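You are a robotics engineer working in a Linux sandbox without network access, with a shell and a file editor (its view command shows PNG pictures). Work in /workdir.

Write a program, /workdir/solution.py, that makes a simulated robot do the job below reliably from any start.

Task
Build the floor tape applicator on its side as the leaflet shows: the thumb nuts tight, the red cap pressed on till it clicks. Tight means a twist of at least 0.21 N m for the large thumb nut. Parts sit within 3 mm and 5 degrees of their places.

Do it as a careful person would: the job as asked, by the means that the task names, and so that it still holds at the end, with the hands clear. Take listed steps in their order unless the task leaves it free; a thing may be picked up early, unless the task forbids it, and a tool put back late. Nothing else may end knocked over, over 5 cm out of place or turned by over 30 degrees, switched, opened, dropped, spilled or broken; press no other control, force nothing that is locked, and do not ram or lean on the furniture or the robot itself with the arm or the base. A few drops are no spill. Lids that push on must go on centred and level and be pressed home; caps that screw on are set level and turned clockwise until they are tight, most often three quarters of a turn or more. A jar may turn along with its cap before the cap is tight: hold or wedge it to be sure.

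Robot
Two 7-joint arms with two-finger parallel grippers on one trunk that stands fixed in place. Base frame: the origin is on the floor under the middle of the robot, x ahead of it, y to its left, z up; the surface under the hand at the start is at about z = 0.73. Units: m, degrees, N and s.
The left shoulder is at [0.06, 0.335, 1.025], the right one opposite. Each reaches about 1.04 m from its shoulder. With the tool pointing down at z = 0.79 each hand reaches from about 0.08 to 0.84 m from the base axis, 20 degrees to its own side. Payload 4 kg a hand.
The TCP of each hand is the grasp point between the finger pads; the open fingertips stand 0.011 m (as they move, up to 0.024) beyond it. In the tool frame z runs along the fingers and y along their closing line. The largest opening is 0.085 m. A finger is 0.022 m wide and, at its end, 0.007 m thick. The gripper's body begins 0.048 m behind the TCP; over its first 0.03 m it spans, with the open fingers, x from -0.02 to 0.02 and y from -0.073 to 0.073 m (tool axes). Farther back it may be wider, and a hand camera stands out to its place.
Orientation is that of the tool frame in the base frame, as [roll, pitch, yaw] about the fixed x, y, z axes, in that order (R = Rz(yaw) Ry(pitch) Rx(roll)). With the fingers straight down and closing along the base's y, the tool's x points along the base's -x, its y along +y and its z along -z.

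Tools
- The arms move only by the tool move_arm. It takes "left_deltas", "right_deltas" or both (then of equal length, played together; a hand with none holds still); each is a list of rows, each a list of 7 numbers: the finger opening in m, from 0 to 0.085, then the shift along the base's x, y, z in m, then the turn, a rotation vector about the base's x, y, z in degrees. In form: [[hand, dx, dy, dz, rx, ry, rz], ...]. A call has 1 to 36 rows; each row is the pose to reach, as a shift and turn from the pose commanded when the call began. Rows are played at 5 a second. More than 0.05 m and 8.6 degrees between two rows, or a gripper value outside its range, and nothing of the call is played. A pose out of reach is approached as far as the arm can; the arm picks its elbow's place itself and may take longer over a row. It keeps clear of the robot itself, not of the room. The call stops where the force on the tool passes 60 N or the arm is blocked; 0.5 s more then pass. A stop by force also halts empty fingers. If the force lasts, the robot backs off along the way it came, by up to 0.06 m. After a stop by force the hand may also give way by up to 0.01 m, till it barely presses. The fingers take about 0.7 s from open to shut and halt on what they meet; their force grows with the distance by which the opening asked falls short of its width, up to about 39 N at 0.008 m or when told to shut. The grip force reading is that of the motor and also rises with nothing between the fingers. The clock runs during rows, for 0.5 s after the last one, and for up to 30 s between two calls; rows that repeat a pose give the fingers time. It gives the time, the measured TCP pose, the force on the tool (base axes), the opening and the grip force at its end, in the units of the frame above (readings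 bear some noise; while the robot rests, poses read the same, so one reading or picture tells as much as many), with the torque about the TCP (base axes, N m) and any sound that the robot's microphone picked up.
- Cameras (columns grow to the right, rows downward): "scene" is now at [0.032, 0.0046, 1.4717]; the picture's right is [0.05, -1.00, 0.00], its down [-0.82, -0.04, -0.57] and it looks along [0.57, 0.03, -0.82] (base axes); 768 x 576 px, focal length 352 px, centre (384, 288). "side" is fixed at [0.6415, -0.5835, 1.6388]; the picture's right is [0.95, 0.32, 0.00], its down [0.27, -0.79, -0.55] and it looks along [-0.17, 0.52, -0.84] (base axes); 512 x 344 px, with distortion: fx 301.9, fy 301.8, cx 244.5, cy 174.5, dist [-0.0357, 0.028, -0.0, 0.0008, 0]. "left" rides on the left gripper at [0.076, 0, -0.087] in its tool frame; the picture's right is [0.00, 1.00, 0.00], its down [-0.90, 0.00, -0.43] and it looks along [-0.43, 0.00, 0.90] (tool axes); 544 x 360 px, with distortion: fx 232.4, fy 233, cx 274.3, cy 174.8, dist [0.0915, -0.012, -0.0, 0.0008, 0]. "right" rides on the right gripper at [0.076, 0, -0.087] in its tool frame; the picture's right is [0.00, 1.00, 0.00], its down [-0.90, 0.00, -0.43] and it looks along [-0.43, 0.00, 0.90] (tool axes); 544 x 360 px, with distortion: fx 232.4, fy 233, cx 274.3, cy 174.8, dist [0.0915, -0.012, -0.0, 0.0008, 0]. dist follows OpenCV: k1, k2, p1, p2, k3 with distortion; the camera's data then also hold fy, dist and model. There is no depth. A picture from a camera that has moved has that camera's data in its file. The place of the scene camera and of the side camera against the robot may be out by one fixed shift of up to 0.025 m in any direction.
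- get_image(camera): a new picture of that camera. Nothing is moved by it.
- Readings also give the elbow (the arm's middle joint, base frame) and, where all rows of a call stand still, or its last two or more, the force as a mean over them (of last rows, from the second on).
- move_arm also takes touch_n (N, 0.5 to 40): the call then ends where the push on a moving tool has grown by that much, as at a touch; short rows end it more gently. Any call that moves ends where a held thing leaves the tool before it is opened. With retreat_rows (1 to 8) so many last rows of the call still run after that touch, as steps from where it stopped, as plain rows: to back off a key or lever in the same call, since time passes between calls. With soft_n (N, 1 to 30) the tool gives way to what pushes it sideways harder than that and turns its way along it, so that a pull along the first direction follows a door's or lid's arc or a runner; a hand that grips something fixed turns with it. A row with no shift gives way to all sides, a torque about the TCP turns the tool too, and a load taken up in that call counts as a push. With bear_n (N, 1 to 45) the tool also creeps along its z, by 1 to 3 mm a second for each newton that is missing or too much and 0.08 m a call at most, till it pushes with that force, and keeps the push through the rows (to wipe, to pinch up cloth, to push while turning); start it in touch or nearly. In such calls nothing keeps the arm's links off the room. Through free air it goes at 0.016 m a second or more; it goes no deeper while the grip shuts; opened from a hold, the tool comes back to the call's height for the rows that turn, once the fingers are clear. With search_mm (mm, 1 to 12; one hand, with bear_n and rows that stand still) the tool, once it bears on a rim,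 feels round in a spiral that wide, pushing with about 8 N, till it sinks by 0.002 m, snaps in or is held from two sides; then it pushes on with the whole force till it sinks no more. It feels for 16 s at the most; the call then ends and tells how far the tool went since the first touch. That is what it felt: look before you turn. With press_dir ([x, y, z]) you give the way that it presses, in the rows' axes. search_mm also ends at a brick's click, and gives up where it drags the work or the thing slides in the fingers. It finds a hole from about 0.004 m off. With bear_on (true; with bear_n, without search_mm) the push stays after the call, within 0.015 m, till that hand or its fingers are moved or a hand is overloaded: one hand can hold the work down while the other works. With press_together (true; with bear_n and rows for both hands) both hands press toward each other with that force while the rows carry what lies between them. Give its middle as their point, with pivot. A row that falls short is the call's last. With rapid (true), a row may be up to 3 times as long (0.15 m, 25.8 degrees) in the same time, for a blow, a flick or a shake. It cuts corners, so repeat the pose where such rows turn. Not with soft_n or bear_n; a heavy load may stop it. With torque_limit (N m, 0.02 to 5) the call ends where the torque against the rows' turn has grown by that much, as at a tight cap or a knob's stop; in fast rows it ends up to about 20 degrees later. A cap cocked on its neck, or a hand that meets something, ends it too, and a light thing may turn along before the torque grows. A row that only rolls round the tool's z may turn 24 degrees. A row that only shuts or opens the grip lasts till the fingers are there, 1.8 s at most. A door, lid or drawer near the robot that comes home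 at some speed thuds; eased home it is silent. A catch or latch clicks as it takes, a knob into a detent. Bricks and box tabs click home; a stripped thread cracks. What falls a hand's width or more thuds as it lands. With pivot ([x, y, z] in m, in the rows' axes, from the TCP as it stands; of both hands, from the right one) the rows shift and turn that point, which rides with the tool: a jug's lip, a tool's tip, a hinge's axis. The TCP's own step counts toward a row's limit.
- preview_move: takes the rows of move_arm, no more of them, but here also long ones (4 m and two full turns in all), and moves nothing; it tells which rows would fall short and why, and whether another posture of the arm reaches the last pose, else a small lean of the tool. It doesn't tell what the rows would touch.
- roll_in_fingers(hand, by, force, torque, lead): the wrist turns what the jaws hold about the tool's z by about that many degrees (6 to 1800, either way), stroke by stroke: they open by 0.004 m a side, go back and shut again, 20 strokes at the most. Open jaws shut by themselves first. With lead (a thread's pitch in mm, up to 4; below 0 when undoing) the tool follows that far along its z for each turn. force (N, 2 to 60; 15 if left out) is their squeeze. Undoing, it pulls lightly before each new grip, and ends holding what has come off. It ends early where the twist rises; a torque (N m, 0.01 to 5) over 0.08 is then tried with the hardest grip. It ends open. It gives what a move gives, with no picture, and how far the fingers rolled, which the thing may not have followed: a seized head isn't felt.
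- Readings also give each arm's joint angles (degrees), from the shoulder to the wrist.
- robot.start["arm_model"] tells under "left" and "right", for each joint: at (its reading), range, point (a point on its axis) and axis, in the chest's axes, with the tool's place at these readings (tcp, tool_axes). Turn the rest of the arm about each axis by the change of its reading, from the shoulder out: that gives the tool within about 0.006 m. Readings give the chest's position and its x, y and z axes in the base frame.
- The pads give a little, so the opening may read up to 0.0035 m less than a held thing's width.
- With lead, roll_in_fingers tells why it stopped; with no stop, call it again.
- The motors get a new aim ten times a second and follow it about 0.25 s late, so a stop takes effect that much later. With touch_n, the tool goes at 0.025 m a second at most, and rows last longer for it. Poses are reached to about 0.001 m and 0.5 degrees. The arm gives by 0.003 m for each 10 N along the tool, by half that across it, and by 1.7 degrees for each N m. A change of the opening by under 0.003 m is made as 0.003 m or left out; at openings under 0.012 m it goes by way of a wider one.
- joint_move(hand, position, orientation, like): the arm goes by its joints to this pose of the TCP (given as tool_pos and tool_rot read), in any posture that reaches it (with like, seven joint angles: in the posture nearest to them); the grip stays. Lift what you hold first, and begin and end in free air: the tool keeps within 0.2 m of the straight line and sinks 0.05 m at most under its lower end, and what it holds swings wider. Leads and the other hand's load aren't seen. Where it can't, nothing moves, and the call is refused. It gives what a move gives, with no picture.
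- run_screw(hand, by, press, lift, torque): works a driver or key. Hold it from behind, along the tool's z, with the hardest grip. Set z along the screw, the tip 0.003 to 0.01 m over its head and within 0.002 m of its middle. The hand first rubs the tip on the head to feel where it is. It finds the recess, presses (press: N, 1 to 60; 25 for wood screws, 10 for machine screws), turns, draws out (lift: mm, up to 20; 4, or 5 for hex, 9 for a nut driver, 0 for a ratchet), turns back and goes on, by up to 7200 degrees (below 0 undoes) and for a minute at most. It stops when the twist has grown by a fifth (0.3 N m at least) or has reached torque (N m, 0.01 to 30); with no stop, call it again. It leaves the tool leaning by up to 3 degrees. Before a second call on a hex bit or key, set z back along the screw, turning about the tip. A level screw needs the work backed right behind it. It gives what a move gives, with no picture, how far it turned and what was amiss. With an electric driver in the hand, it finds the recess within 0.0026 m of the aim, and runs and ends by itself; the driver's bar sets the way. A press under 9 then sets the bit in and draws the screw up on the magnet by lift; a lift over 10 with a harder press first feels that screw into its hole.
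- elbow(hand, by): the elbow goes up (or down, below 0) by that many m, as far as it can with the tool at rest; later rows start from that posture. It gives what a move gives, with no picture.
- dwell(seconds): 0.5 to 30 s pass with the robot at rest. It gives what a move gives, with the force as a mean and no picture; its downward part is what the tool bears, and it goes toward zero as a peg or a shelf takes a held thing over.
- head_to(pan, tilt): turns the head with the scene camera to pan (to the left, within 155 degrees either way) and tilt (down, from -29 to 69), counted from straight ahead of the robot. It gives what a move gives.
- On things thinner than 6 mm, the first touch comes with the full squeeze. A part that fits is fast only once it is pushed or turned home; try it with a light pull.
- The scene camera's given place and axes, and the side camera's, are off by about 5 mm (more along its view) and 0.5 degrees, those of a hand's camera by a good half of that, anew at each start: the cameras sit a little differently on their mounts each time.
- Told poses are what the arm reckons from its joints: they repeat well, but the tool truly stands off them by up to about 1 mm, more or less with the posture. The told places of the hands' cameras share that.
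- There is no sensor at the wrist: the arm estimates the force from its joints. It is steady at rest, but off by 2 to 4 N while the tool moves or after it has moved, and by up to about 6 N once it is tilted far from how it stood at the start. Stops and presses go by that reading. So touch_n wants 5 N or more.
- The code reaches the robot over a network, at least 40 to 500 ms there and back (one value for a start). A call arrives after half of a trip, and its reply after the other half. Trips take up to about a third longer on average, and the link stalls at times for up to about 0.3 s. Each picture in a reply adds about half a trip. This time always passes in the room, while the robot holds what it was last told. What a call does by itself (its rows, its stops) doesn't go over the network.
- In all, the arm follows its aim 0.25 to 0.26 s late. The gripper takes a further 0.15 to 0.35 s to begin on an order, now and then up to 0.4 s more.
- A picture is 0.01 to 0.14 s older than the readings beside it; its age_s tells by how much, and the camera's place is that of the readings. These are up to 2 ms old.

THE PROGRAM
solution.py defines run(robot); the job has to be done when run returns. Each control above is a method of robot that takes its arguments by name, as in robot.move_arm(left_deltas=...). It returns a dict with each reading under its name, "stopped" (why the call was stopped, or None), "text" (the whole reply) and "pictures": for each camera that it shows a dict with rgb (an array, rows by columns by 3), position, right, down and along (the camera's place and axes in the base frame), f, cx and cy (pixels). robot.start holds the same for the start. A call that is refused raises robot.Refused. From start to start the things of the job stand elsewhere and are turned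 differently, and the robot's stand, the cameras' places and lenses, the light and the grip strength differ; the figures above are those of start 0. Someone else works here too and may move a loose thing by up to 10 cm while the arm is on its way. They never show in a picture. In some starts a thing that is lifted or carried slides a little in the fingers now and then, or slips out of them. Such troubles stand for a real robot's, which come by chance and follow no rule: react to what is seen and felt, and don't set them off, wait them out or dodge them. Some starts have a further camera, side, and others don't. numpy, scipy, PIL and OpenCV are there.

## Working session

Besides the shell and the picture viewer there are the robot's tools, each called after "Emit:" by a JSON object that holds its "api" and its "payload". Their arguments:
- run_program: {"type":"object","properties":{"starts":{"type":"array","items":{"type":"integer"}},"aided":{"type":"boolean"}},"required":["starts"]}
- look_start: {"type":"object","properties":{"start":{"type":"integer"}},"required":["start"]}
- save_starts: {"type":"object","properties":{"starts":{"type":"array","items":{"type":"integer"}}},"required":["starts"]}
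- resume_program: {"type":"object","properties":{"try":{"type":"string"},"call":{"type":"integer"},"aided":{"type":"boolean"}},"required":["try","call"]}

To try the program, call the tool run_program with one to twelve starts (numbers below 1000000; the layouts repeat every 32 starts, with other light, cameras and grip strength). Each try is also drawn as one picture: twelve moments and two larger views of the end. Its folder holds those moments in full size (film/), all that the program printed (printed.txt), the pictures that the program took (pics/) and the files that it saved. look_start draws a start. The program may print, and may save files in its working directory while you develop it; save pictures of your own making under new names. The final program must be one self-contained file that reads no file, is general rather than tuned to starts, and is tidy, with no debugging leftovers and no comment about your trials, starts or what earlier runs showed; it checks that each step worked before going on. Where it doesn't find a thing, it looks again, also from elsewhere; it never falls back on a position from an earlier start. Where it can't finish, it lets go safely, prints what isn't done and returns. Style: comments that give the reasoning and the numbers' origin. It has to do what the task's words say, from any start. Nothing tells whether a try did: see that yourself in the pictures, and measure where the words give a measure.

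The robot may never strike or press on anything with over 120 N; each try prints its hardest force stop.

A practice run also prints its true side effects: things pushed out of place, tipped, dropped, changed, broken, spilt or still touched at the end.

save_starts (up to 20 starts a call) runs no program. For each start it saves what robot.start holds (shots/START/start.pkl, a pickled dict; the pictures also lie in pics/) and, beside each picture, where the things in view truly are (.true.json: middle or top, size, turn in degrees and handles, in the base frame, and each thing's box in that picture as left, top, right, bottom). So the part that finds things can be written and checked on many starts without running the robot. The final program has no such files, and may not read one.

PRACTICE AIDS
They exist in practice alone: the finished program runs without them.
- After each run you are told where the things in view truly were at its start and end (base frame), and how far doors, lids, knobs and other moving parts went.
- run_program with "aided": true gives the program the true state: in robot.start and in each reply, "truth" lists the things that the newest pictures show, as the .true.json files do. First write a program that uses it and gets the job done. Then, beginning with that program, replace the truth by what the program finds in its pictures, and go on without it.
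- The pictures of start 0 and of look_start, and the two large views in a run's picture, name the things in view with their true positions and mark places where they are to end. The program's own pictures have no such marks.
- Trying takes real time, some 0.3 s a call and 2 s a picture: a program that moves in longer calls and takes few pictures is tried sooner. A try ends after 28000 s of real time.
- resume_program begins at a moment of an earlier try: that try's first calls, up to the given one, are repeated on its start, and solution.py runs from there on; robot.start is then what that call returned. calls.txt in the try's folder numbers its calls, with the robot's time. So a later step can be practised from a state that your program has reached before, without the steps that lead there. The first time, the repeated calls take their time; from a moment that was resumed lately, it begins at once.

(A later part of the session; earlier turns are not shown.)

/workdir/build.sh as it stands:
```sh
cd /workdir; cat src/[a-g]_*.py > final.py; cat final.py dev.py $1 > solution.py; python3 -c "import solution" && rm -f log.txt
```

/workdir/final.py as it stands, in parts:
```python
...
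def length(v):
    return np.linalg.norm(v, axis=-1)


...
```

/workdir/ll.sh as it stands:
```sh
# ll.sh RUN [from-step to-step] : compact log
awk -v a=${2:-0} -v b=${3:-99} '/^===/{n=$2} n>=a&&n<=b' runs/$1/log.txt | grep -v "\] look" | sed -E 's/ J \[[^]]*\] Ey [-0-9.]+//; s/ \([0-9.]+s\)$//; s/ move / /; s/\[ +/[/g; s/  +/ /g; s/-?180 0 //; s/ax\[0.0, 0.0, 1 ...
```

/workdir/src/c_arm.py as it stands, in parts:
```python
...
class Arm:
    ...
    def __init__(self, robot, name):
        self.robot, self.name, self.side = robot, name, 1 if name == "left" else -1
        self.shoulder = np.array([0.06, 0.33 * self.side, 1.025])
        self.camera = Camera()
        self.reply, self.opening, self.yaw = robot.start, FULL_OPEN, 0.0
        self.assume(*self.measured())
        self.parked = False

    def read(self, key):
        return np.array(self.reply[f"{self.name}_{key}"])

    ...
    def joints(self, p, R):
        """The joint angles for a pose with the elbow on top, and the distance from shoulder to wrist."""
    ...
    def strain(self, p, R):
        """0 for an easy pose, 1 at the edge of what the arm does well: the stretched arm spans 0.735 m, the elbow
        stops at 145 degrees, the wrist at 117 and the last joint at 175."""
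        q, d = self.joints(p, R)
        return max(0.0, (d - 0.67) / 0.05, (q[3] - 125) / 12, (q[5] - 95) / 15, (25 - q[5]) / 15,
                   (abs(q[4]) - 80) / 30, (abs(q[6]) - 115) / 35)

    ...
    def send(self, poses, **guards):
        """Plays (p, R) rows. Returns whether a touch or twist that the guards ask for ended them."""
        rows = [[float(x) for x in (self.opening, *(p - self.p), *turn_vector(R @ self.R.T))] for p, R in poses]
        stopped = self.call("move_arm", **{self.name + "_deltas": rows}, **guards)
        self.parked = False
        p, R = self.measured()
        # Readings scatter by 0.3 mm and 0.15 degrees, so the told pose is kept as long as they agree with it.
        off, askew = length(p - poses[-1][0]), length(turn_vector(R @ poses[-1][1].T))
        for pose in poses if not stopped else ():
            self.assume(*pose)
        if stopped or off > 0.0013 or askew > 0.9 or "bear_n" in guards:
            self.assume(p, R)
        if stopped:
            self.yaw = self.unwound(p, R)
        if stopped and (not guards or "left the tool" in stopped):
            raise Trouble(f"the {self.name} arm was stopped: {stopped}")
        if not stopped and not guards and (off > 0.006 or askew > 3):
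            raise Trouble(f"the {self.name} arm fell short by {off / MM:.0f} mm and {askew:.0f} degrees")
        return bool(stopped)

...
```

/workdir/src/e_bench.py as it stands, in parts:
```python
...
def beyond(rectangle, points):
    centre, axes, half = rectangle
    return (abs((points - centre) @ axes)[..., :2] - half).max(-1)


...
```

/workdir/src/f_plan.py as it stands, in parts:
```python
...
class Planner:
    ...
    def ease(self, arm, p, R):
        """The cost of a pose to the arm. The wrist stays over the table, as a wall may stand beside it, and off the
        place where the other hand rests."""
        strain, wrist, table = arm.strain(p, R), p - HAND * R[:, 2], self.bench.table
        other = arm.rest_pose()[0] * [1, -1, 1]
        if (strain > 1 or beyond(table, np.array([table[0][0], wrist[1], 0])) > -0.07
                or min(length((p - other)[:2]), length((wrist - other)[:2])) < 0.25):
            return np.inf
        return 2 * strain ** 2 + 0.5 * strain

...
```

```bash
cd /workdir && sed -n 1,300p src/g_job.py
```

```text
# ----------------------------------------------------------------------------------------------------------------------
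# The job
# ----------------------------------------------------------------------------------------------------------------------

# The leaflet's steps 2 to 8, in order: the part, its stud, and its underside above the mat in mm, which is the sum of
# what lies under it. In step 1 the base frame is laid down, studs up, as it already lies.
Step = namedtuple("Step", "shape stud seat")
STEPS = [Step(DISC, "S", 12), Step(GUIDE, "G", 12), Step(WHEEL, "A", 12),
         Step(TAPE, "S", 16), Step(SPACER, "A", 28),
         Step(HUB, "S", 36), Step(WHEEL, "A", 70),
         Step(HANDLE, "H", 12), Step(PRESSURE, "P", 12),
         Step(FRAME, "A", 86),
         Step(WASHER, "A", 94), Step(WASHER, "P", 94), Step(WASHER, "H", 94),
         Step(CAP, "S", 94), Step(NUT, "A", 96), Step(NUT, "P", 96), Step(NUT, "H", 96)]
FREE_TRAVEL = {NUT: 0.008, CAP: 0.006}  # how far above their seats these meet the thread or the catch
LEAD = 0.00125  # an M8 thread's pitch
TIGHT = 0.30  # N m: the 0.21 asked for, with room for the reading's error of about 0.06


def seat_of(step):
    """The part at its place, in the base frame's axes. The handle's second hole goes on the pin L."""
    toward_pin = heading(np.subtract(STUDS["L"], STUDS["H"]))
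    return Body(step.shape, np.array([*STUDS[step.stud][:2], step.seat]) * MM, spin(toward_pin * (step.shape is HANDLE)))


class Job:
    def __init__(self, robot):
        self.robot = robot
        self.arms = [Arm(robot, "left"), Arm(robot, "right")]
        self.bench = self.planner = None
        self.held, self.width = None, 0.0  # the part in the working hand, in tool axes, and its width between the pads
        self.grip = self.taken_from = None
        self.lost_at = None  # where a part left the hand that has not been seen since

    # Getting about ----------------------------------------------------------------------------------------------------

    def safe_height(self, R):
        """The TCP's height at which the hand and what it holds pass over everything on the mat."""
        points = hand_corners(0, R, 0) if self.held is None else np.vstack([hand_corners(0, R, 0), self.held.surface() @ R.T])
        return self.bench.mat_z + OVER_ALL - points[:, 2].min()

    def rise(self, height=None):
        """Goes straight up, and leans toward the shoulder only after the first 40 mm, if the arm is too short."""
        arm, height = self.arm, height or self.safe_height(self.arm.R)
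        if height - arm.p[2] > 0.002:
            top = at_height(arm.p, height)
            if arm.strain(top, arm.R) > 1 and arm.joints(top, arm.R)[1] > 0.7:
                arm.go(at_height(arm.p, min(height, arm.p[2] + 0.04)))
                top = arm.within_reach(top, arm.R)[0]
            arm.go(top, step=0.03)

    def travel(self, arm, p, R, opening=None):
        """Goes over the top of everything to above the pose, with the other arm out of the way."""
        if arm is not self.arm:
            self.park()
            self.arm = arm
        height = max(self.safe_height(arm.R), self.safe_height(R))
        self.rise(height)
        p = at_height(p, max(p[2], height))
        arm.go(*(arm.within_reach(p, R) if arm.strain(p, R) > 1 else (p, R)), opening)

    def park(self):
        if not self.arm.parked:
            self.travel(self.arm, *self.arm.rest_pose(), FULL_OPEN)
            self.arm.parked = True

    def look_from(self, arm, offset, yaw, pitch=0, centre=None):
        """A picture from a place relative to the rig's middle on the mat. y and yaw count toward the arm's own side."""
        centre = at_height(self.bench.base.middle if centre is None else centre, self.bench.mat_z)
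        R = tool_axes(yaw * arm.side, pitch)
        self.travel(arm, *arm.within_reach(centre + np.array(offset) * [1, arm.side, 1], R), FULL_OPEN)
        return arm.look()

    # Looking round ----------------------------------------------------------------------------------------------------

    def find_rig(self):
        """A first, rough place for the base frame, from the head camera."""
        cells = cells_round(np.array([0.55, 0, 0.73 + MAT_THICKNESS]), (0.35, 0.6))
        for pan, tilt in ((0, 55), (25, 50), (-25, 50), (0, 40), (0, 68)):
            self.robot.head_to(pan=pan, tilt=tilt)
            base = find_base([View(self.robot.get_image(camera="scene")["pictures"]["scene"], Camera())], cells)
            if base:
                self.bench = Bench(base)
                self.planner = Planner(self.bench)
                return
        raise Trouble("the base frame is nowhere to be seen")

    def calibrate(self, arm):
        """Turning the hand shows the camera's sideways error, pitching it the error along the fingers."""
        bench = self.bench
        for height in (0.18, 0.21, 0.16):
            views = [self.look_from(arm, (0, -0.03, height + 0.04), 90)]
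            bench.base = find_base(views, cells_round(at_height(bench.base.middle, bench.mat_z), 0.25)) or bench.base
            views += [self.look_from(arm, (0, 0, height), yaw, pitch) for yaw, pitch in ((90, 22), (90, -20), (180, 0), (270, 0))]
            base, score = calibrate(arm.camera, views, bench.base)
            if score > 0.7:
                bench.base = base
                bench.learn_mat_colour(views)
                return views
        raise Trouble(f"the {arm.name} camera can't be calibrated")

    def sweep(self, arm, further=0.0):
        """Overlapping pictures of the arm's half of the table, from three sides."""
        return [self.look_from(arm, (x * (1 + 5 * further), y + further, 0.21), yaw) for x, y, yaw in
                ((0.09, 0.18, 270), (0.09, 0.34, 270), (0.04, 0.34, 180), (-0.02, 0.34, 90), (-0.02, 0.18, 90))]

    def survey(self):
        views, heights = [], []
        for arm in self.arms:
            views += self.calibrate(arm)
            heights.append(self.bench.base.p[2])
            self.bench.mat_z = np.mean(heights)
            views += self.sweep(arm)
        self.bench.map_table(views)
        self.take_stock(views, self.bench.whole_table())

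    def take_stock(self, views, cells):
        """Looks for each part that is neither on the rig nor known to lie somewhere."""
        bench = self.bench
        for shape in RESTS:
            known = [body.shape for body in bench.loose + bench.mounted].count(shape)
            for _ in range([step.shape for step in STEPS].count(shape) - known):
                if not bench.add_found(shape, views, cells):
                    break

    def look_round(self, near):
        """Looks from three sides for what has fallen or been moved near this place."""
        arm = self.arms[int(near[1] < self.bench.base.middle[1])]
        views = [self.look_from(arm, (0, 0, 0.21), yaw, centre=near) for yaw in (100, 180, 260)]
        self.bench.refresh(views, near, 0.15)
        self.take_stock(views, cells_round(at_height(near, self.bench.mat_z), 0.2))

    def parts_like(self, shape):
        """The loose parts of this kind. If none is known, both arms look all over the table, and then further out."""
        bench = self.bench
        for further, arm in ((f, a) for f in (0, 0.08) for a in sorted(self.arms, key=lambda arm: arm.parked)):
            if not any(body.shape is shape for body in bench.loose):
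                views = [self.look_from(arm, (0, 0, 0.22), 270)] + self.sweep(arm, further)
                bench.refresh(views, bench.base.middle, 1.0)
                self.take_stock(views, bench.whole_table())
        parts = [body for body in bench.loose if body.shape is shape]
        if not parts:
            raise Lost(f"no {shape.name} is to be found")
        return parts

    # Taking a part ----------------------------------------------------------------------------------------------------

    def choose(self, step, refused):
        """A plan straight to the stud or, where that is much worse, to a spare place. Returns it and which it is."""
        parts = self.parts_like(step.shape)
        goal = self.bench.base.carry(seat_of(step)).moved(FREE_TRAVEL.get(step.shape, 0) * UP)
        plan = self.planner.plan(self.arms, parts, [(0, goal)], refused)
        for part in parts if plan.cost > 4 else ():
            spare = self.planner.plan(self.arms, [part], self.planner.spare_places(step.shape, part), refused)
            if spare.cost + 2 < plan.cost:
                return spare, False
        if np.isinf(plan.cost):
            self.bench.loose.remove(parts[0])
            self.bench.doubted.append(parts[0])  # it may have been something else
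            raise Trouble(f"there is no room to grip the {step.shape.name}")
        return plan, True

    def fetch(self, step, refused):
        """Takes the step's part so that it can go on its stud, standing it up or handing it over on the way if need be."""
        aim = view = None
        for _ in range(14):
            plan, direct = self.choose(step, refused)
            p, R = hand_for(plan.body, plan.held)
            if view and plan.arm is self.arm and length(plan.part.middle - aim) < 0.02:
                self.take(plan, view, refused)
                if direct:
                    return plan.goal
                self.set_down(plan.goal)
                view = None
            else:
                self.travel(plan.arm, p, R, min(plan.grip.width * MM + 0.03, FULL_OPEN))
                aim, view = plan.part.middle, plan.arm.look()
                self.bench.refresh([view], aim, 0.14)
                if not any(body.shape is step.shape for body in self.bench.loose):
                    self.look_round(aim)
                    view = None
        raise Trouble(f"the {step.shape.name} doesn't stay where it was seen")

    def take(self, plan, view, refused):
        arm, bench, name = plan.arm, self.bench, plan.part.shape.name
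        width, (p, R) = plan.grip.width * MM, hand_for(plan.body, plan.held)
        if length(turn_vector(R @ arm.R.T)) > 8 or length((p - arm.p)[:2]) > 0.025:
            self.travel(arm, p, R)
        # A last look from just above, as it may have been moved meanwhile.
        over = plan.body.surface()[:, 2].max() + 0.012 - hand_corners(p, R, width)[:, 2].min()
        arm.go(p + over * UP, R, width + 2 * PLAY, step=0.03)
        close = arm.look()
        body, score = bench.measure(plan.body, [close], bench.bodies(but=plan.part))
        if score < FOUND - 0.2 or length(body.middle - plan.body.middle) > 0.008:  # the hand's shadow dulls colours
            bench.refresh([close], plan.body.middle, 0.0)
            raise Trouble(f"the {name} isn't where it was")
        body = bench.measure(plan.body, [view, close], bench.bodies(but=plan.part))[0]
        held = self.planner.hold(body, plan.grip, plan.pitch)[0]
        p, R = hand_for(body, held)
        arm.go(p + (over - 0.008) * UP, R)
        if arm.go(p, step=0.004, touch_n=8):
            if arm.p[2] - p[2] > 0.002:
                refused.append((p, R))
                raise Trouble(f"a finger met something beside the {name}")
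            arm.go(p + 0.001 * UP)
        gap = arm.grip(0.0)
        if not width - 0.005 < gap < width + 0.003:  # the pads give by up to 3.5 mm
            arm.grip(width + 2 * PLAY)
            refused.append((p, R))
            raise Trouble(f"the fingers shut to {gap / MM:.0f} mm on the {name}")
        bench.loose.remove(plan.part)
        self.held, self.grip, self.width, self.taken_from = in_hand(body, arm.p, arm.R), plan.grip, width, body
        arm.go(arm.p + 0.012 * UP, step=0.004)

    def holding(self):
        return self.held is not None and abs(self.arm.read("finger_gap") - self.width) < 0.006

    def part_in_hand(self):
        return from_hand(self.held, self.arm.p, self.arm.R)

    def measure_held(self, view):
        """Fits the part in the fingers. The pads fix it across their faces; along them it may have slid or turned."""
        arm, body, grip = self.arm, self.part_in_hand(), self.grip
        if not self.holding():
            raise Trouble(f"the {body.shape.name} has slipped out")
        # The tape roll and the side frame are held beside their weight, and droop. A washer pivots between the pads.
        droop, twist = (4 if body.shape in (TAPE, FRAME) else 0.7), 1.5 * (body.shape in (HANDLE, FRAME))
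        pivot = body.point(np.array(grip.point) * MM)
        ends = np.array([(*grip.point[:2], grip.low), (*grip.point[:2], grip.high)]) * MM

        def judged(body, slack, doubt):
            body, edges = fit([view], body, slack, axes=arm.R, about=pivot)
            on_pads = ((body.point(ends) - arm.p) @ arm.R[:, 2]).min() < fingertip(self.width)
            return body, (edges + likeness([view], [view.free], body)[0]) * on_pads - doubt

        # One picture tells distance poorly. So the part is taken to sit as it was gripped, unless it fits clearly better
        # when slid the way that its weight pulls, or far better when moved in any other way.
        fits = [judged(body, (1.5, 0.5, 0.3, droop, 5 if body.shape is WASHER else 2, twist), 0)]
        for sideways, doubt in ((0, 0.15), (12, 0.4)):
            shifts = grid(np.arange(-sideways, sideways + 1, 2), [0], np.arange(-6, 17, 2)).reshape(-1, 3) * MM @ arm.R.T
            guesses = []
            for angle in range(-48, 49, 8):
                turned = body.moved(0, turn(angle * arm.R[:, 1]), pivot)
                scores = likeness([view], [view.free], turned, shifts) - 3 * length(shifts)
                guesses.append((scores.max() - abs(angle) / 800, turned.moved(shifts[scores.argmax()])))
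            guesses = [body] + [guess for _, guess in sorted(guesses, key=lambda guess: -guess[0])[:3]]
            fits += [judged(guess, (0.3 + sideways / 3, 0.5, 4, droop, 8, twist), doubt) for guess in guesses]
        best, score = max(fits, key=lambda result: result[1])
        self.held = in_hand(best, arm.p, arm.R)
        return score

    def lower(self, goal, height, step, force):
        """Takes the held part down to so far above the goal. Returns how far above that a touch stopped it, or None."""
        p, R = hand_for(goal, self.held)
        if self.arm.go(p + height * UP, R, step=step, touch_n=force):
            return self.arm.p[2] - p[2] - height
        return None

    def lower_home(self, goal):
        """Down to the goal, or as near as the hand gets, by feel over the last 4 mm. Returns whether it got there."""
        drop = self.planner.release_height(goal, self.held, self.width)
        if self.part_in_hand().p[2] - goal.p[2] < drop + 0.006 or self.lower(goal, drop + 0.004, 0.005, 10) is None:
            self.lower(goal, drop or -0.0015, 0.001, 6)
        return self.part_in_hand().p[2] - goal.p[2] < drop + 0.0045

    def let_go(self):
        self.lost_at, self.held = self.part_in_hand().middle, None
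        self.arm.grip(min(self.width + 0.008, FULL_OPEN))

    def set_down(self, goal):
        p, R = hand_for(goal, self.held)
        self.travel(self.arm, p, R)
        self.arm.go(p + 0.03 * UP, R, step=0.03)
        self.measure_held(self.arm.look())
        self.lower_home(goal)
        self.let_go()
        self.bench.loose.append(goal)
        self.lost_at = None
        self.rise()

    # Putting it on ----------------------------------------------------------------------------------------------------

    def aim(self, step, goal):
        """Looks at the part and the rig in one picture, so that the camera's errors cancel. Returns the goal anew."""
        bench, arm = self.bench, self.arm
        view, before, base = arm.look(), self.held, bench.base
        self.measure_held(view)
        bench.track([view], [self.part_in_hand()])
        goal = bench.base.carry(Body(goal.shape, base.local(goal.p), base.R.T @ goal.R))
        if angle_between(before.axis, self.held.axis) > 6 or length(before.p - self.held.p) > 0.008:
            cost, goal = self.planner.placing(arm, self.held, self.width, [(0, goal)])
            if np.isinf(cost):
                raise Trouble(f"the {step.shape.name} has slid too far in the fingers")
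        return goal

    def bring_over(self, step, goal):
        """Brings the part to 3 mm over the stud's end, correcting its aim till a look no longer changes that much.
```

```bash
cd /workdir && sed -n 300,560p src/g_job.py
```

```text
        """Brings the part to 3 mm over the stud's end, correcting its aim till a look no longer changes that much.

        Returns the goal as last seen and the height of the stud's end above it.
        """
        arm, close = self.arm, False
        for _ in range(8):
            p, R = hand_for(goal, self.held)
            tip = self.bench.base.p[2] + STUDS[step.stud][2] * MM - goal.p[2]
            if length((p - arm.p)[:2]) > 0.02 or length(turn_vector(R @ arm.R.T)) > 10:
                self.travel(arm, p, R)
                close = False
            elif close and length(p + (tip + 0.006) * UP - arm.p) < 0.004:
                arm.go(p + (tip + 0.003) * UP, R, step=0.002)
                return goal, tip
            else:
                arm.go(p + (tip + 0.006) * UP, R, step=0.005)
                close = True
            goal = self.aim(step, goal)
        raise Trouble(f"the {step.shape.name} doesn't keep still over its stud")

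    def put_on(self, step, goal):
        arm = self.arm
        for attempt in range(5):
            goal, tip = self.bring_over(step, goal)
            # The stud's chamfer takes up 1.5 mm. A stop within 3 mm of its end means that the part sits on it.
            depth = min(0.007, tip - 0.002)
            short = self.lower(goal, tip - depth, 0.001, 6)
            if short is not None and depth - short < 0.003 and step.shape is not TAPE:
                # The touch tells the part's height in the fingers, which the picture tells least well.
                self.held = in_hand(self.part_in_hand().moved((depth - short - 0.0005) * UP), arm.p, arm.R)
                if attempt == 0 or not self.feel_for_stud():
                    arm.go(arm.p + 0.006 * UP, step=0.003)
                    continue
                goal = goal.moved(at_height(self.part_in_hand().p - goal.p, 0))
            if self.lower_home(goal) or self.jiggle(goal):
                self.let_go()
                return
            arm.go(arm.p + (goal.p[2] + tip + 0.006 - self.part_in_hand().p[2]) * UP, step=0.005)
        raise Trouble(f"the {step.shape.name} doesn't go on its stud")

    def feel_for_stud(self):
        arm, before = self.arm, self.arm.p
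        arm.send([(arm.p, arm.R)] * 3, bear_n=7, search_mm=4, press_dir=[0, 0, -1])
        return before[2] - arm.p[2] > 0.003

    def jiggle(self, goal):
        """Frees a part that has stuck on its way down, under a light push. Returns whether it then got to the goal."""
        arm, rows = self.arm, []
        for angle in range(0, 721, 40):
            # The handle is turned to and fro on its stud, so that its second hole finds the pin.
            about = spin(3.5 * np.sin(np.radians(angle / 2)) * (goal.shape is HANDLE))
            circle = (spin(angle)[:, 0] - EYE[0] * (angle % 720 == 0)) * MM
            rows.append((goal.p + about @ (arm.p - goal.p) + circle, about @ arm.R))
        arm.send(rows, bear_n=8, press_dir=[0, 0, -1])
        return self.lower_home(goal.moved(at_height(self.part_in_hand().p - goal.p, 0)))

    def on_stud(self, step, views):
        """Looks for the step's part along its stud. Returns the best match in the base frame's axes, and its score."""
        bench = self.bench
        seat, rig = bench.base.carry(seat_of(step)), bench.rig()
        masks = [view.unexplained([body for body in rig if body.shape in STUD_SHAPES.values()]) for view in views]
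        shifts = np.arange(0, STUDS[step.stud][2] - step.seat, 2)[:, None] * MM * UP
        hung = seat.moved(shifts[likeness(views, masks, seat, shifts).argmax()])
        fits = []
        for guess, slack, doubt in ((seat, (5, 5, 0.5) if step.shape is TAPE else (0.5, 0.5, 3), 0),
                                    (hung, (5, 5, 4) if step.shape is TAPE else (0.5, 0.5, 4), 0.1)):
            body, edges = fit(views, guess, (*slack, 0, 0, 2 * (step.shape is HANDLE)), others=rig)
            fits.append((in_hand(body, bench.base.p, bench.base.R), edges + likeness(views, masks, body)[0] - doubt))
        return max(fits, key=lambda result: result[1])

    def look_at_seat(self, step):
        """The step's part on its stud, or None if it isn't to be seen there from here or from two other sides."""
        arm, bench = self.arm, self.bench
        for yaw in (None, 120, 240):
            seat = bench.base.carry(seat_of(step))
            view = arm.look() if yaw is None else self.look_from(arm, (0, 0, 0.19), yaw, centre=seat.p)
            bench.track([view], [seat])
            body, score = self.on_stud(step, [view])
            if score > (0.55 if step.shape is SPACER else FOUND):  # steel on a white wheel has little contrast
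                return body
        return None

    def check_seat(self, step):
        """Counts the part as mounted if it is down on its seat; a nut or the cap need only be on the stud's end."""
        body, seat = self.look_at_seat(step), seat_of(step)
        if body is None:
            raise Trouble(f"the {step.shape.name} isn't on its stud")
        self.lost_at = None
        beside = 0.0035 if step.shape is TAPE else 0.002  # the hub's tapered end will centre the roll
        if length((body.p - seat.p)[:2]) > beside or body.p[2] - seat.p[2] > 0.003 + 1.4 * FREE_TRAVEL.get(step.shape, 0):
            self.bench.loose.append(self.bench.base.carry(body))
            raise Trouble(f"the {step.shape.name} isn't down on its seat")
        self.bench.mounted.append(body if step.shape in FREE_TRAVEL else seat)

    # Making fast ------------------------------------------------------------------------------------------------------

    def over_stud(self, step, height):
        return self.bench.base.point(np.array([*STUDS[step.stud][:2], height]) * MM)

    def handiest_arm(self, step):
        """The arm that best reaches the stud with its fingers straight down."""
        p = self.over_stud(step, 160)
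        return min(self.arms, key=lambda arm: self.planner.ease(arm, p, tool_axes(arm.middle_yaw(p))) + 0.2 * arm.parked)

    def twist(self):
        """The clockwise twist on the nut, as a mean over a second at rest."""
        self.arm.send([(self.arm.p, self.arm.R)] * 5)
        return float(self.arm.read("wrist_torque")[2])

    def tighten(self, step):
        """Turns the nut clockwise in strokes of 260 degrees till it takes the twist."""
        bench, arm, width = self.bench, self.handiest_arm(step), 0.029
        # The fingertips stay 3 mm over the nut's seat, so that the pads hold it over all of its way down.
        height = step.seat + 3 + fingertip(width) / MM
        start = arm.middle_yaw(self.over_stud(step, height)) + 130
        self.travel(arm, self.over_stud(step, height), tool_axes(start), width + 0.012)
        idle = []
        for _ in range(16):  # the thread is some 7 turns long
            # A grip beside the nut's axis would drag the rig round, so the rig is measured before each stroke.
            bench.track([arm.look()])
            p = self.over_stud(step, height)
            if length((p - arm.p)[:2]) > 0.005:
                self.travel(arm, p, tool_axes(start))
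                continue
            if arm.go(p, step=0.004, touch_n=10):
                raise Trouble("a finger met something beside the nut")
            if not width - 0.005 < arm.grip(0.0) < width + 0.003:
                raise Lost(f"the nut on {step.stud} isn't between the fingers")
            while arm.yaw > start - 255:
                yaws = np.arange(arm.yaw - 10, start - 266, -10)
                if not arm.send([(p - (start - yaw) / 360 * LEAD * UP, tool_axes(yaw)) for yaw in yaws], torque_limit=0.22):
                    idle.append(self.twist())
                    if idle[-1] < 0.15:
                        break
                    idle.pop()
                # The reading has a bias from the joints' friction, which the free strokes have shown.
                zero, twist = np.median(idle + [0.05]), self.twist()
                for _ in range(10):
                    if twist - zero > TIGHT or twist - zero < 0.08:
                        break
                    arm.send([(arm.p, tool_axes(arm.yaw - 4))])
                    twist = self.twist()
                # 40 degrees on from a first twist only a grip that slips at its limit shows less than that.
                if twist - zero > 0.23:
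                    arm.grip(width + 0.012)
                    return
            arm.grip(width + 0.012)
            arm.send([(p, tool_axes(yaw)) for yaw in np.linspace(arm.yaw, start, 15)[1:]])
        raise Trouble(f"the nut on {step.stud} doesn't get tight")

    def press_cap(self, step):
        """Presses on the cap with shut fingers till it clicks, or with more than the 45 N that a push fit may need."""
        arm = self.handiest_arm(step)
        top = step.seat + (CAP.height + fingertip(0)) / MM
        self.travel(arm, self.over_stud(step, top + 25), tool_axes(arm.middle_yaw(self.over_stud(step, top)) + 60), 0.0)
        self.bench.track([arm.look()])
        arm.go(self.over_stud(step, top + 16))
        arm.go(self.over_stud(step, top), step=0.002, touch_n=6)
        for force in (20, 32, 45):
            arm.send([(arm.p, arm.R)] * 8, bear_n=force)
            if "click" in arm.reply["text"]:
                return

    def make_fast(self, step):
        (self.tighten if step.shape is NUT else self.press_cap)(step)
        self.rise()
        self.arm.grip(0.05)
        self.bench.mounted.pop()
        body = self.look_at_seat(step)
        self.bench.mounted.append(body or seat_of(step))
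        if body is None or body.p[2] - step.seat * MM > 0.0025:
            raise Trouble(f"the {step.shape.name} on {step.stud} isn't home")

    # The whole --------------------------------------------------------------------------------------------------------

    def recover(self):
        """Gets the hand empty and up in free air. What it still holds is put on bare mat, or else where it came from."""
        arm = self.arm
        if self.holding():
            self.rise()
            goals = self.planner.spare_places(self.held.shape) or [(0, self.taken_from)]
            cost, goal = self.planner.placing(arm, self.held, self.width, goals)
            if np.isfinite(cost):
                self.set_down(goal)
            else:
                self.lay_down(min((goal.middle for _, goal in goals), key=lambda p: length(p - arm.shoulder)))
        elif self.held is not None:
            self.lost_at, self.held = self.part_in_hand().middle, None
        if arm.opening == 0:
            arm.grip(min(float(arm.read("finger_gap")) + 0.01, FULL_OPEN))
        self.rise()

    def lay_down(self, spot):
        """Lowers the held part as it hangs, and leaves it to be found again."""
        arm = self.arm
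        self.travel(arm, arm.p + at_height(spot - self.part_in_hand().middle, 0), arm.R)
        lowest = self.part_in_hand().surface()[:, 2].min()
        arm.go(arm.p - (lowest - self.bench.floor(spot) + 0.005) * UP, step=0.004, touch_n=7)
        self.let_go()

    def do(self, number, step):
        """Does one step, going on from whatever state a mishap leaves."""
        bench, refused, checked = self.bench, [], False
        bench.doubted = []
        for _ in range(12):
            try:
                self.recover()
                if self.lost_at is not None:
                    if not checked and length((self.lost_at - bench.base.carry(seat_of(step)).middle)[:2]) < 0.03:
                        checked = True
                        self.check_seat(step)
                    else:
                        near, self.lost_at = self.lost_at, None
                        self.look_round(near)
                if len(bench.mounted) <= number:
                    checked = False
                    self.put_on(step, self.fetch(step, refused))
                    continue
                if step.shape in FREE_TRAVEL:
                    self.make_fast(step)
                return
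            except Trouble as trouble:
                print(f"{step.shape.name} on {step.stud}: {trouble}")
        raise Lost(f"the {step.shape.name} couldn't be put on {step.stud}")

    def run(self):
        done = 0
        try:
            for arm in self.arms:
                arm.unfold()
            self.find_rig()
            self.survey()
            for step in STEPS:
                self.do(done, step)
                done += 1
        except (Trouble, Lost) as trouble:
            print(f"Stopped: {trouble}. Not done: " + ", ".join(f"{s.shape.name} on {s.stud}" for s in STEPS[done:]))
        else:
            print("The applicator is built.")
        for action in (self.recover, self.park) if self.bench else ():
            try:
                action()
            except Trouble as trouble:
                print(f"While withdrawing: {trouble}")


def run(robot):
    Job(robot).run()
```

```bash
cd /workdir && ls runs | tail -8 && ./ll.sh 022_start1 1 1 | head -60
```

```text
017_start0
018_start0
019_start0
020_start0
021_start0
021_start4
022_start1
022_start13
=== 1 guide roller G call 69 t148.6
 # choose guide roller [382.9 -140.8 778.1]  right pitch 0 cost 0.25 direct True err [0.9 0.2 1.1] T0 y-174.0
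[70] t151.3 r [382.8 -141. 900.1] [90] F [2.1 0.1 -1.1] Tz -0.06 g 52.1 0.1 
 # choose guide roller [382.4 -140.7 778.1]  right pitch 0 cost 0.19 direct True err [0.4 0.3 1.1] T0 y-174.0
[72] t153.7 r [382.2 -140.9 850.6] [90] F [-1. -1.3 0.2] Tz -0.04 g 33.6 0.1 
[74] t155.3 r [381.6 -140.5 843.3] [90] F [-1.1 0.7 0.3] Tz -0.05 g 33.9 0.1 
[75] t157.7 r [381.9 -140.9 814. ] [90] F [1.1 0.1 0.8] Tz -0.04 g 33.6 0.0 {'touch_n': 8} 
[76] t159.5 r [381.8 -141. 814.1] [90] F [1. -0.1 1. ] Tz -0.04 g 21.6 35.2 
[77] t161.1 r [382.2 -140.8 826.2] [90] F [2.9 1.5 0.2] Tz -0.03 g 21.6 36.2 
 # take held [0. 0. 73.3] ax[0.0, 0.0, -1.0]
[78] t163.3 r [382. -140.5 949.9] [90] F [1.5 -0.3 -0.9] Tz -0.21 g 21.6 35.4 
[79] t165.1 r [414.6 -118.9 949.3] [63] F [1.3 0.4 0.1] Tz -0.03 g 0.0 28.7 stopped in row 5 (right hand): the held thing left the tool; the comma ['heard: thud']
!!! guide roller on G: the right arm was stopped: stopped in row 5 (right hand): the held thing left the tool; the commanded pose is now the measured one
[80] t167.1 r [414.8 -118.7 949.6] [63] F [1.1 0.8 0.7] Tz -0.04 g 10.1 0.0 
 # track [438.1 0.5 741.1] -89.61 q0.79 
 # on_stud 0.14
[82] t169.4 r [436.6 -104.6 931.3] [60] F [1.4 -1. 0.3] Tz -0.03 g 85.1 0.0 
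 # track [437.8 0.5 741. ] -89.55 q0.80 
 # on_stud 0.16
[84] t172.6 r [436.5 -104.8 931.5] [-4] F [0.4 1.9 0.7] Tz -0.13 g 85.1 0.1 
[85] t175.0 r [436.4 -105. 931. ] [-60] F [1. 0.3 -0.2] Tz 0.05 g 85.1 0.1 
 # track [437.7 1. 740.9] -89.68 q0.83 
 # on_stud 0.17
 # look_at_seat None
!!! guide roller on G: the guide roller isn't on its stud
[87] t178.5 r [425.3 -112.5 941.7] [14] F [1.4 0. 1.3] Tz -0.23 g 85.1 0.0 
[88] t181.1 r [414.8 -119. 951.6] [80] F [0.5 -0.2 0.6] Tz -0.12 g 85.1 0.0 
[90] t184.8 r [414.5 -118.8 951.2] [0] F [1.4 0.3 0.4] Tz -0.04 g 85.1 0.1 
[92] t188.5 r [414.6 -119.1 951.5] [-80] F [1.5 0.4 0.7] Tz -0.16 g 85.1 0.0 
 # add_found ('guide roller', 'guide roller [353.5 -110.6 752.1] ax[0.95, -0.32, -0.0]')
 # choose guide roller [353.5 -110.6 752.1] ax[0.95, -0.32, -0.0] right pitch 24 cost 3.10 direct True err [0.5 0.4 1.1] T90 y-109.0
[94] t192.9 r [363.9 -108.8 924.3] [-155 -26 -59] F [1.2 2.3 0.5] Tz -0.2 g 52.1 0.1 
[95] t194.9 r [332.3 -103.2 907.1] [-148 -51 -51] F [0.4 2.2 0.1] Tz -0.26 g 52.1 0.1 
!!! guide roller on G: the right arm fell short by 15 mm and 11 degrees
 # choose guide roller [353.5 -110.6 752.1] ax[0.95, -0.32, -0.0] right pitch 24 cost 3.01 direct True err [0.5 0.4 1.1] T90 y-109.0
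[96] t196.5 r [332.3 -103.3 907.2] [-148 -51 -51] F [0.4 2. -0.1] Tz -0.24 g 52.1 0.1 
!!! guide roller on G: the right arm fell short by 15 mm and 11 degrees
 # choose guide roller [353.5 -110.6 752.1] ax[0.95, -0.32, -0.0] right pitch 24 cost 3.01 direct True err [0.5 0.4 1.1] T90 y-109.0
[97] t198.2 r [332.3 -103.3 907.1] [-148 -51 -51] F [0.3 2. 0.1] Tz -0.24 g 52.1 0.0 
!!! guide roller on G: the right arm fell short by 15 mm and 11 degrees
 # choose guide roller [353.5 -110.6 752.1] ax[0.95, -0.32, -0.0] right pitch 24 cost 3.01 direct True err [0.5 0.4 1.1] T90 y-109.0
[98] t199.8 r [332.3 -103.3 907.2] [-148 -51 -51] F [0.4 2.1 0. ] Tz -0.25 g 52.1 0.0 
!!! guide roller on G: the right arm fell short by 15 mm and 11 degrees
 # choose guide roller [353.5 -110.6 752.1] ax[0.95, -0.32, -0.0] right pitch 24 cost 3.01 direct True err [0.5 0.4 1.1] T90 y-109.0
[99] t201.4 r [332.3 -103.3 907.1] [-148 -51 -51] F [0.2 2.1 0. ] Tz -0.25 g 52.1 0.0 
!!! guide roller on G: the right arm fell short by 15 mm and 11 degrees
 # choose guide roller [353.5 -110.6 752.1] ax[0.95, -0.32, -0.0] right pitch 24 cost 3.01 direct True err [0.5 0.4 1.1] T90 y-109.0
[100] t203.1 r [332.3 -103.3 907.2] [-148 -51 -51] F [0.5 1.8 0.1] Tz -0.22 g 52.1 0.0 
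!!! guide roller on G: the right arm fell short by 15 mm and 11 degrees
 # choose guide roller [353.5 -110.6 752.1] ax[0.95, -0.32, -0.0] right pitch 24 cost 3.01 direct True err [0.5 0.4 1.1] T90 y-109.0
[101] t204.7 r [332.3 -103.3 907.1] [-148 -51 -51] F [0.3 2.1 0.2] Tz -0.24 g 52.1 0.1 
!!! guide roller on G: the right arm fell short by 15 mm and 11 degrees
 # choose guide roller [353.5 -110.6 752.1] ax[0.95, -0.32, -0.0] right pitch 24 cost 3.01 direct True err [0.5 0.4 1.1] T90 y-109.0
[102] t206.3 r [332.3 -103.3 907.1] [-148 -51 -51] F [0.5 2. 0. ] Tz -0.25 g 52.1 0.1 
!!! guide roller on G: the right arm fell short by 15 mm and 11 degrees
 # choose guide roller [353.5 -110.6 752.1] ax[0.95, -0.32, -0.0] right pitch 24 cost 3.01 direct True err [0.5 0.4 1.1] T90 y-109.0
[103] t207.9 r [332.3 -103.3 907.1] [-148 -51 -51] F [0.4 1.9 0.1] Tz -0.23 g 52.1 0.1 
!!! guide roller on G: the right arm fell short by 15 mm and 11 degrees
 # choose guide roller [353.5 -110.6 752.1] ax[0.95, -0.32, -0.0] right pitch 24 cost 3.01 direct True err [0.5 0.4 1.1] T90 y-109.0
[104] t209.6 r [332.3 -103.3 907.1] [-148 -51 -51] F [0.4 2.1 0.1] Tz -0.26 g 52.1 0.1 
```

```bash
cd /workdir && python3 - <<'E'
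import re
p='src/c_arm.py'; s=open(p).read()
s=s.replace("""        self.parked = False

    def read(self, key):""","""        self.parked = False
        self.missed = []  # poses that it fell short of

    def read(self, key):""")
s=s.replace("""        q, d = self.joints(p, R)
        return max(0.0, (d - 0.67) / 0.05,""","""        q, d = self.joints(p, R)
        return max(0.0, (d - 0.67) / 0.05,""")
s=s.replace("""        if not stopped and not guards and (off > 0.006 or askew > 3):
""","""        if not stopped and not guards and (off > 0.006 or askew > 3):
            self.missed.append(poses[-1])
""")
open(p,'w').write(s)
p='src/f_plan.py'; s=open(p).read()
s=s.replace("""        \"\"\"The cost of a pose to the arm. The wrist stays over the table, as a wall may stand beside it, and off the
        place where the other hand rests.\"\"\"""","""        \"\"\"The cost of a pose to the arm. The wrist stays over the table, as a wall may stand beside it, and off the
        trunk and the place where the other hand rests.\"\"\"""")
s=s.replace("""        if (strain > 1 or beyond(table, np.array([table[0][0], wrist[1], 0])) > -0.07
                or min(length((p - other)[:2]), length((wrist - other)[:2])) < 0.25):
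            return np.inf
        return 2 * strain ** 2 + 0.5 * strain""","""        if (strain > 1 or beyond(table, np.array([table[0][0], wrist[1], 0])) > -0.07 or length(wrist[:2]) < 0.17
                or min(length((p - other)[:2]), length((wrist - other)[:2])) < 0.25):
            return np.inf
        missed = sum(length((p - q)[:2]) < 0.08 and (R * axes).sum() > 2.85 for q, axes in arm.missed)  # within 22 degrees
        return 2 * strain ** 2 + 0.5 * strain + 3 * missed""")
open(p,'w').write(s)
E
./build.sh; nproc
```

```text
2
```

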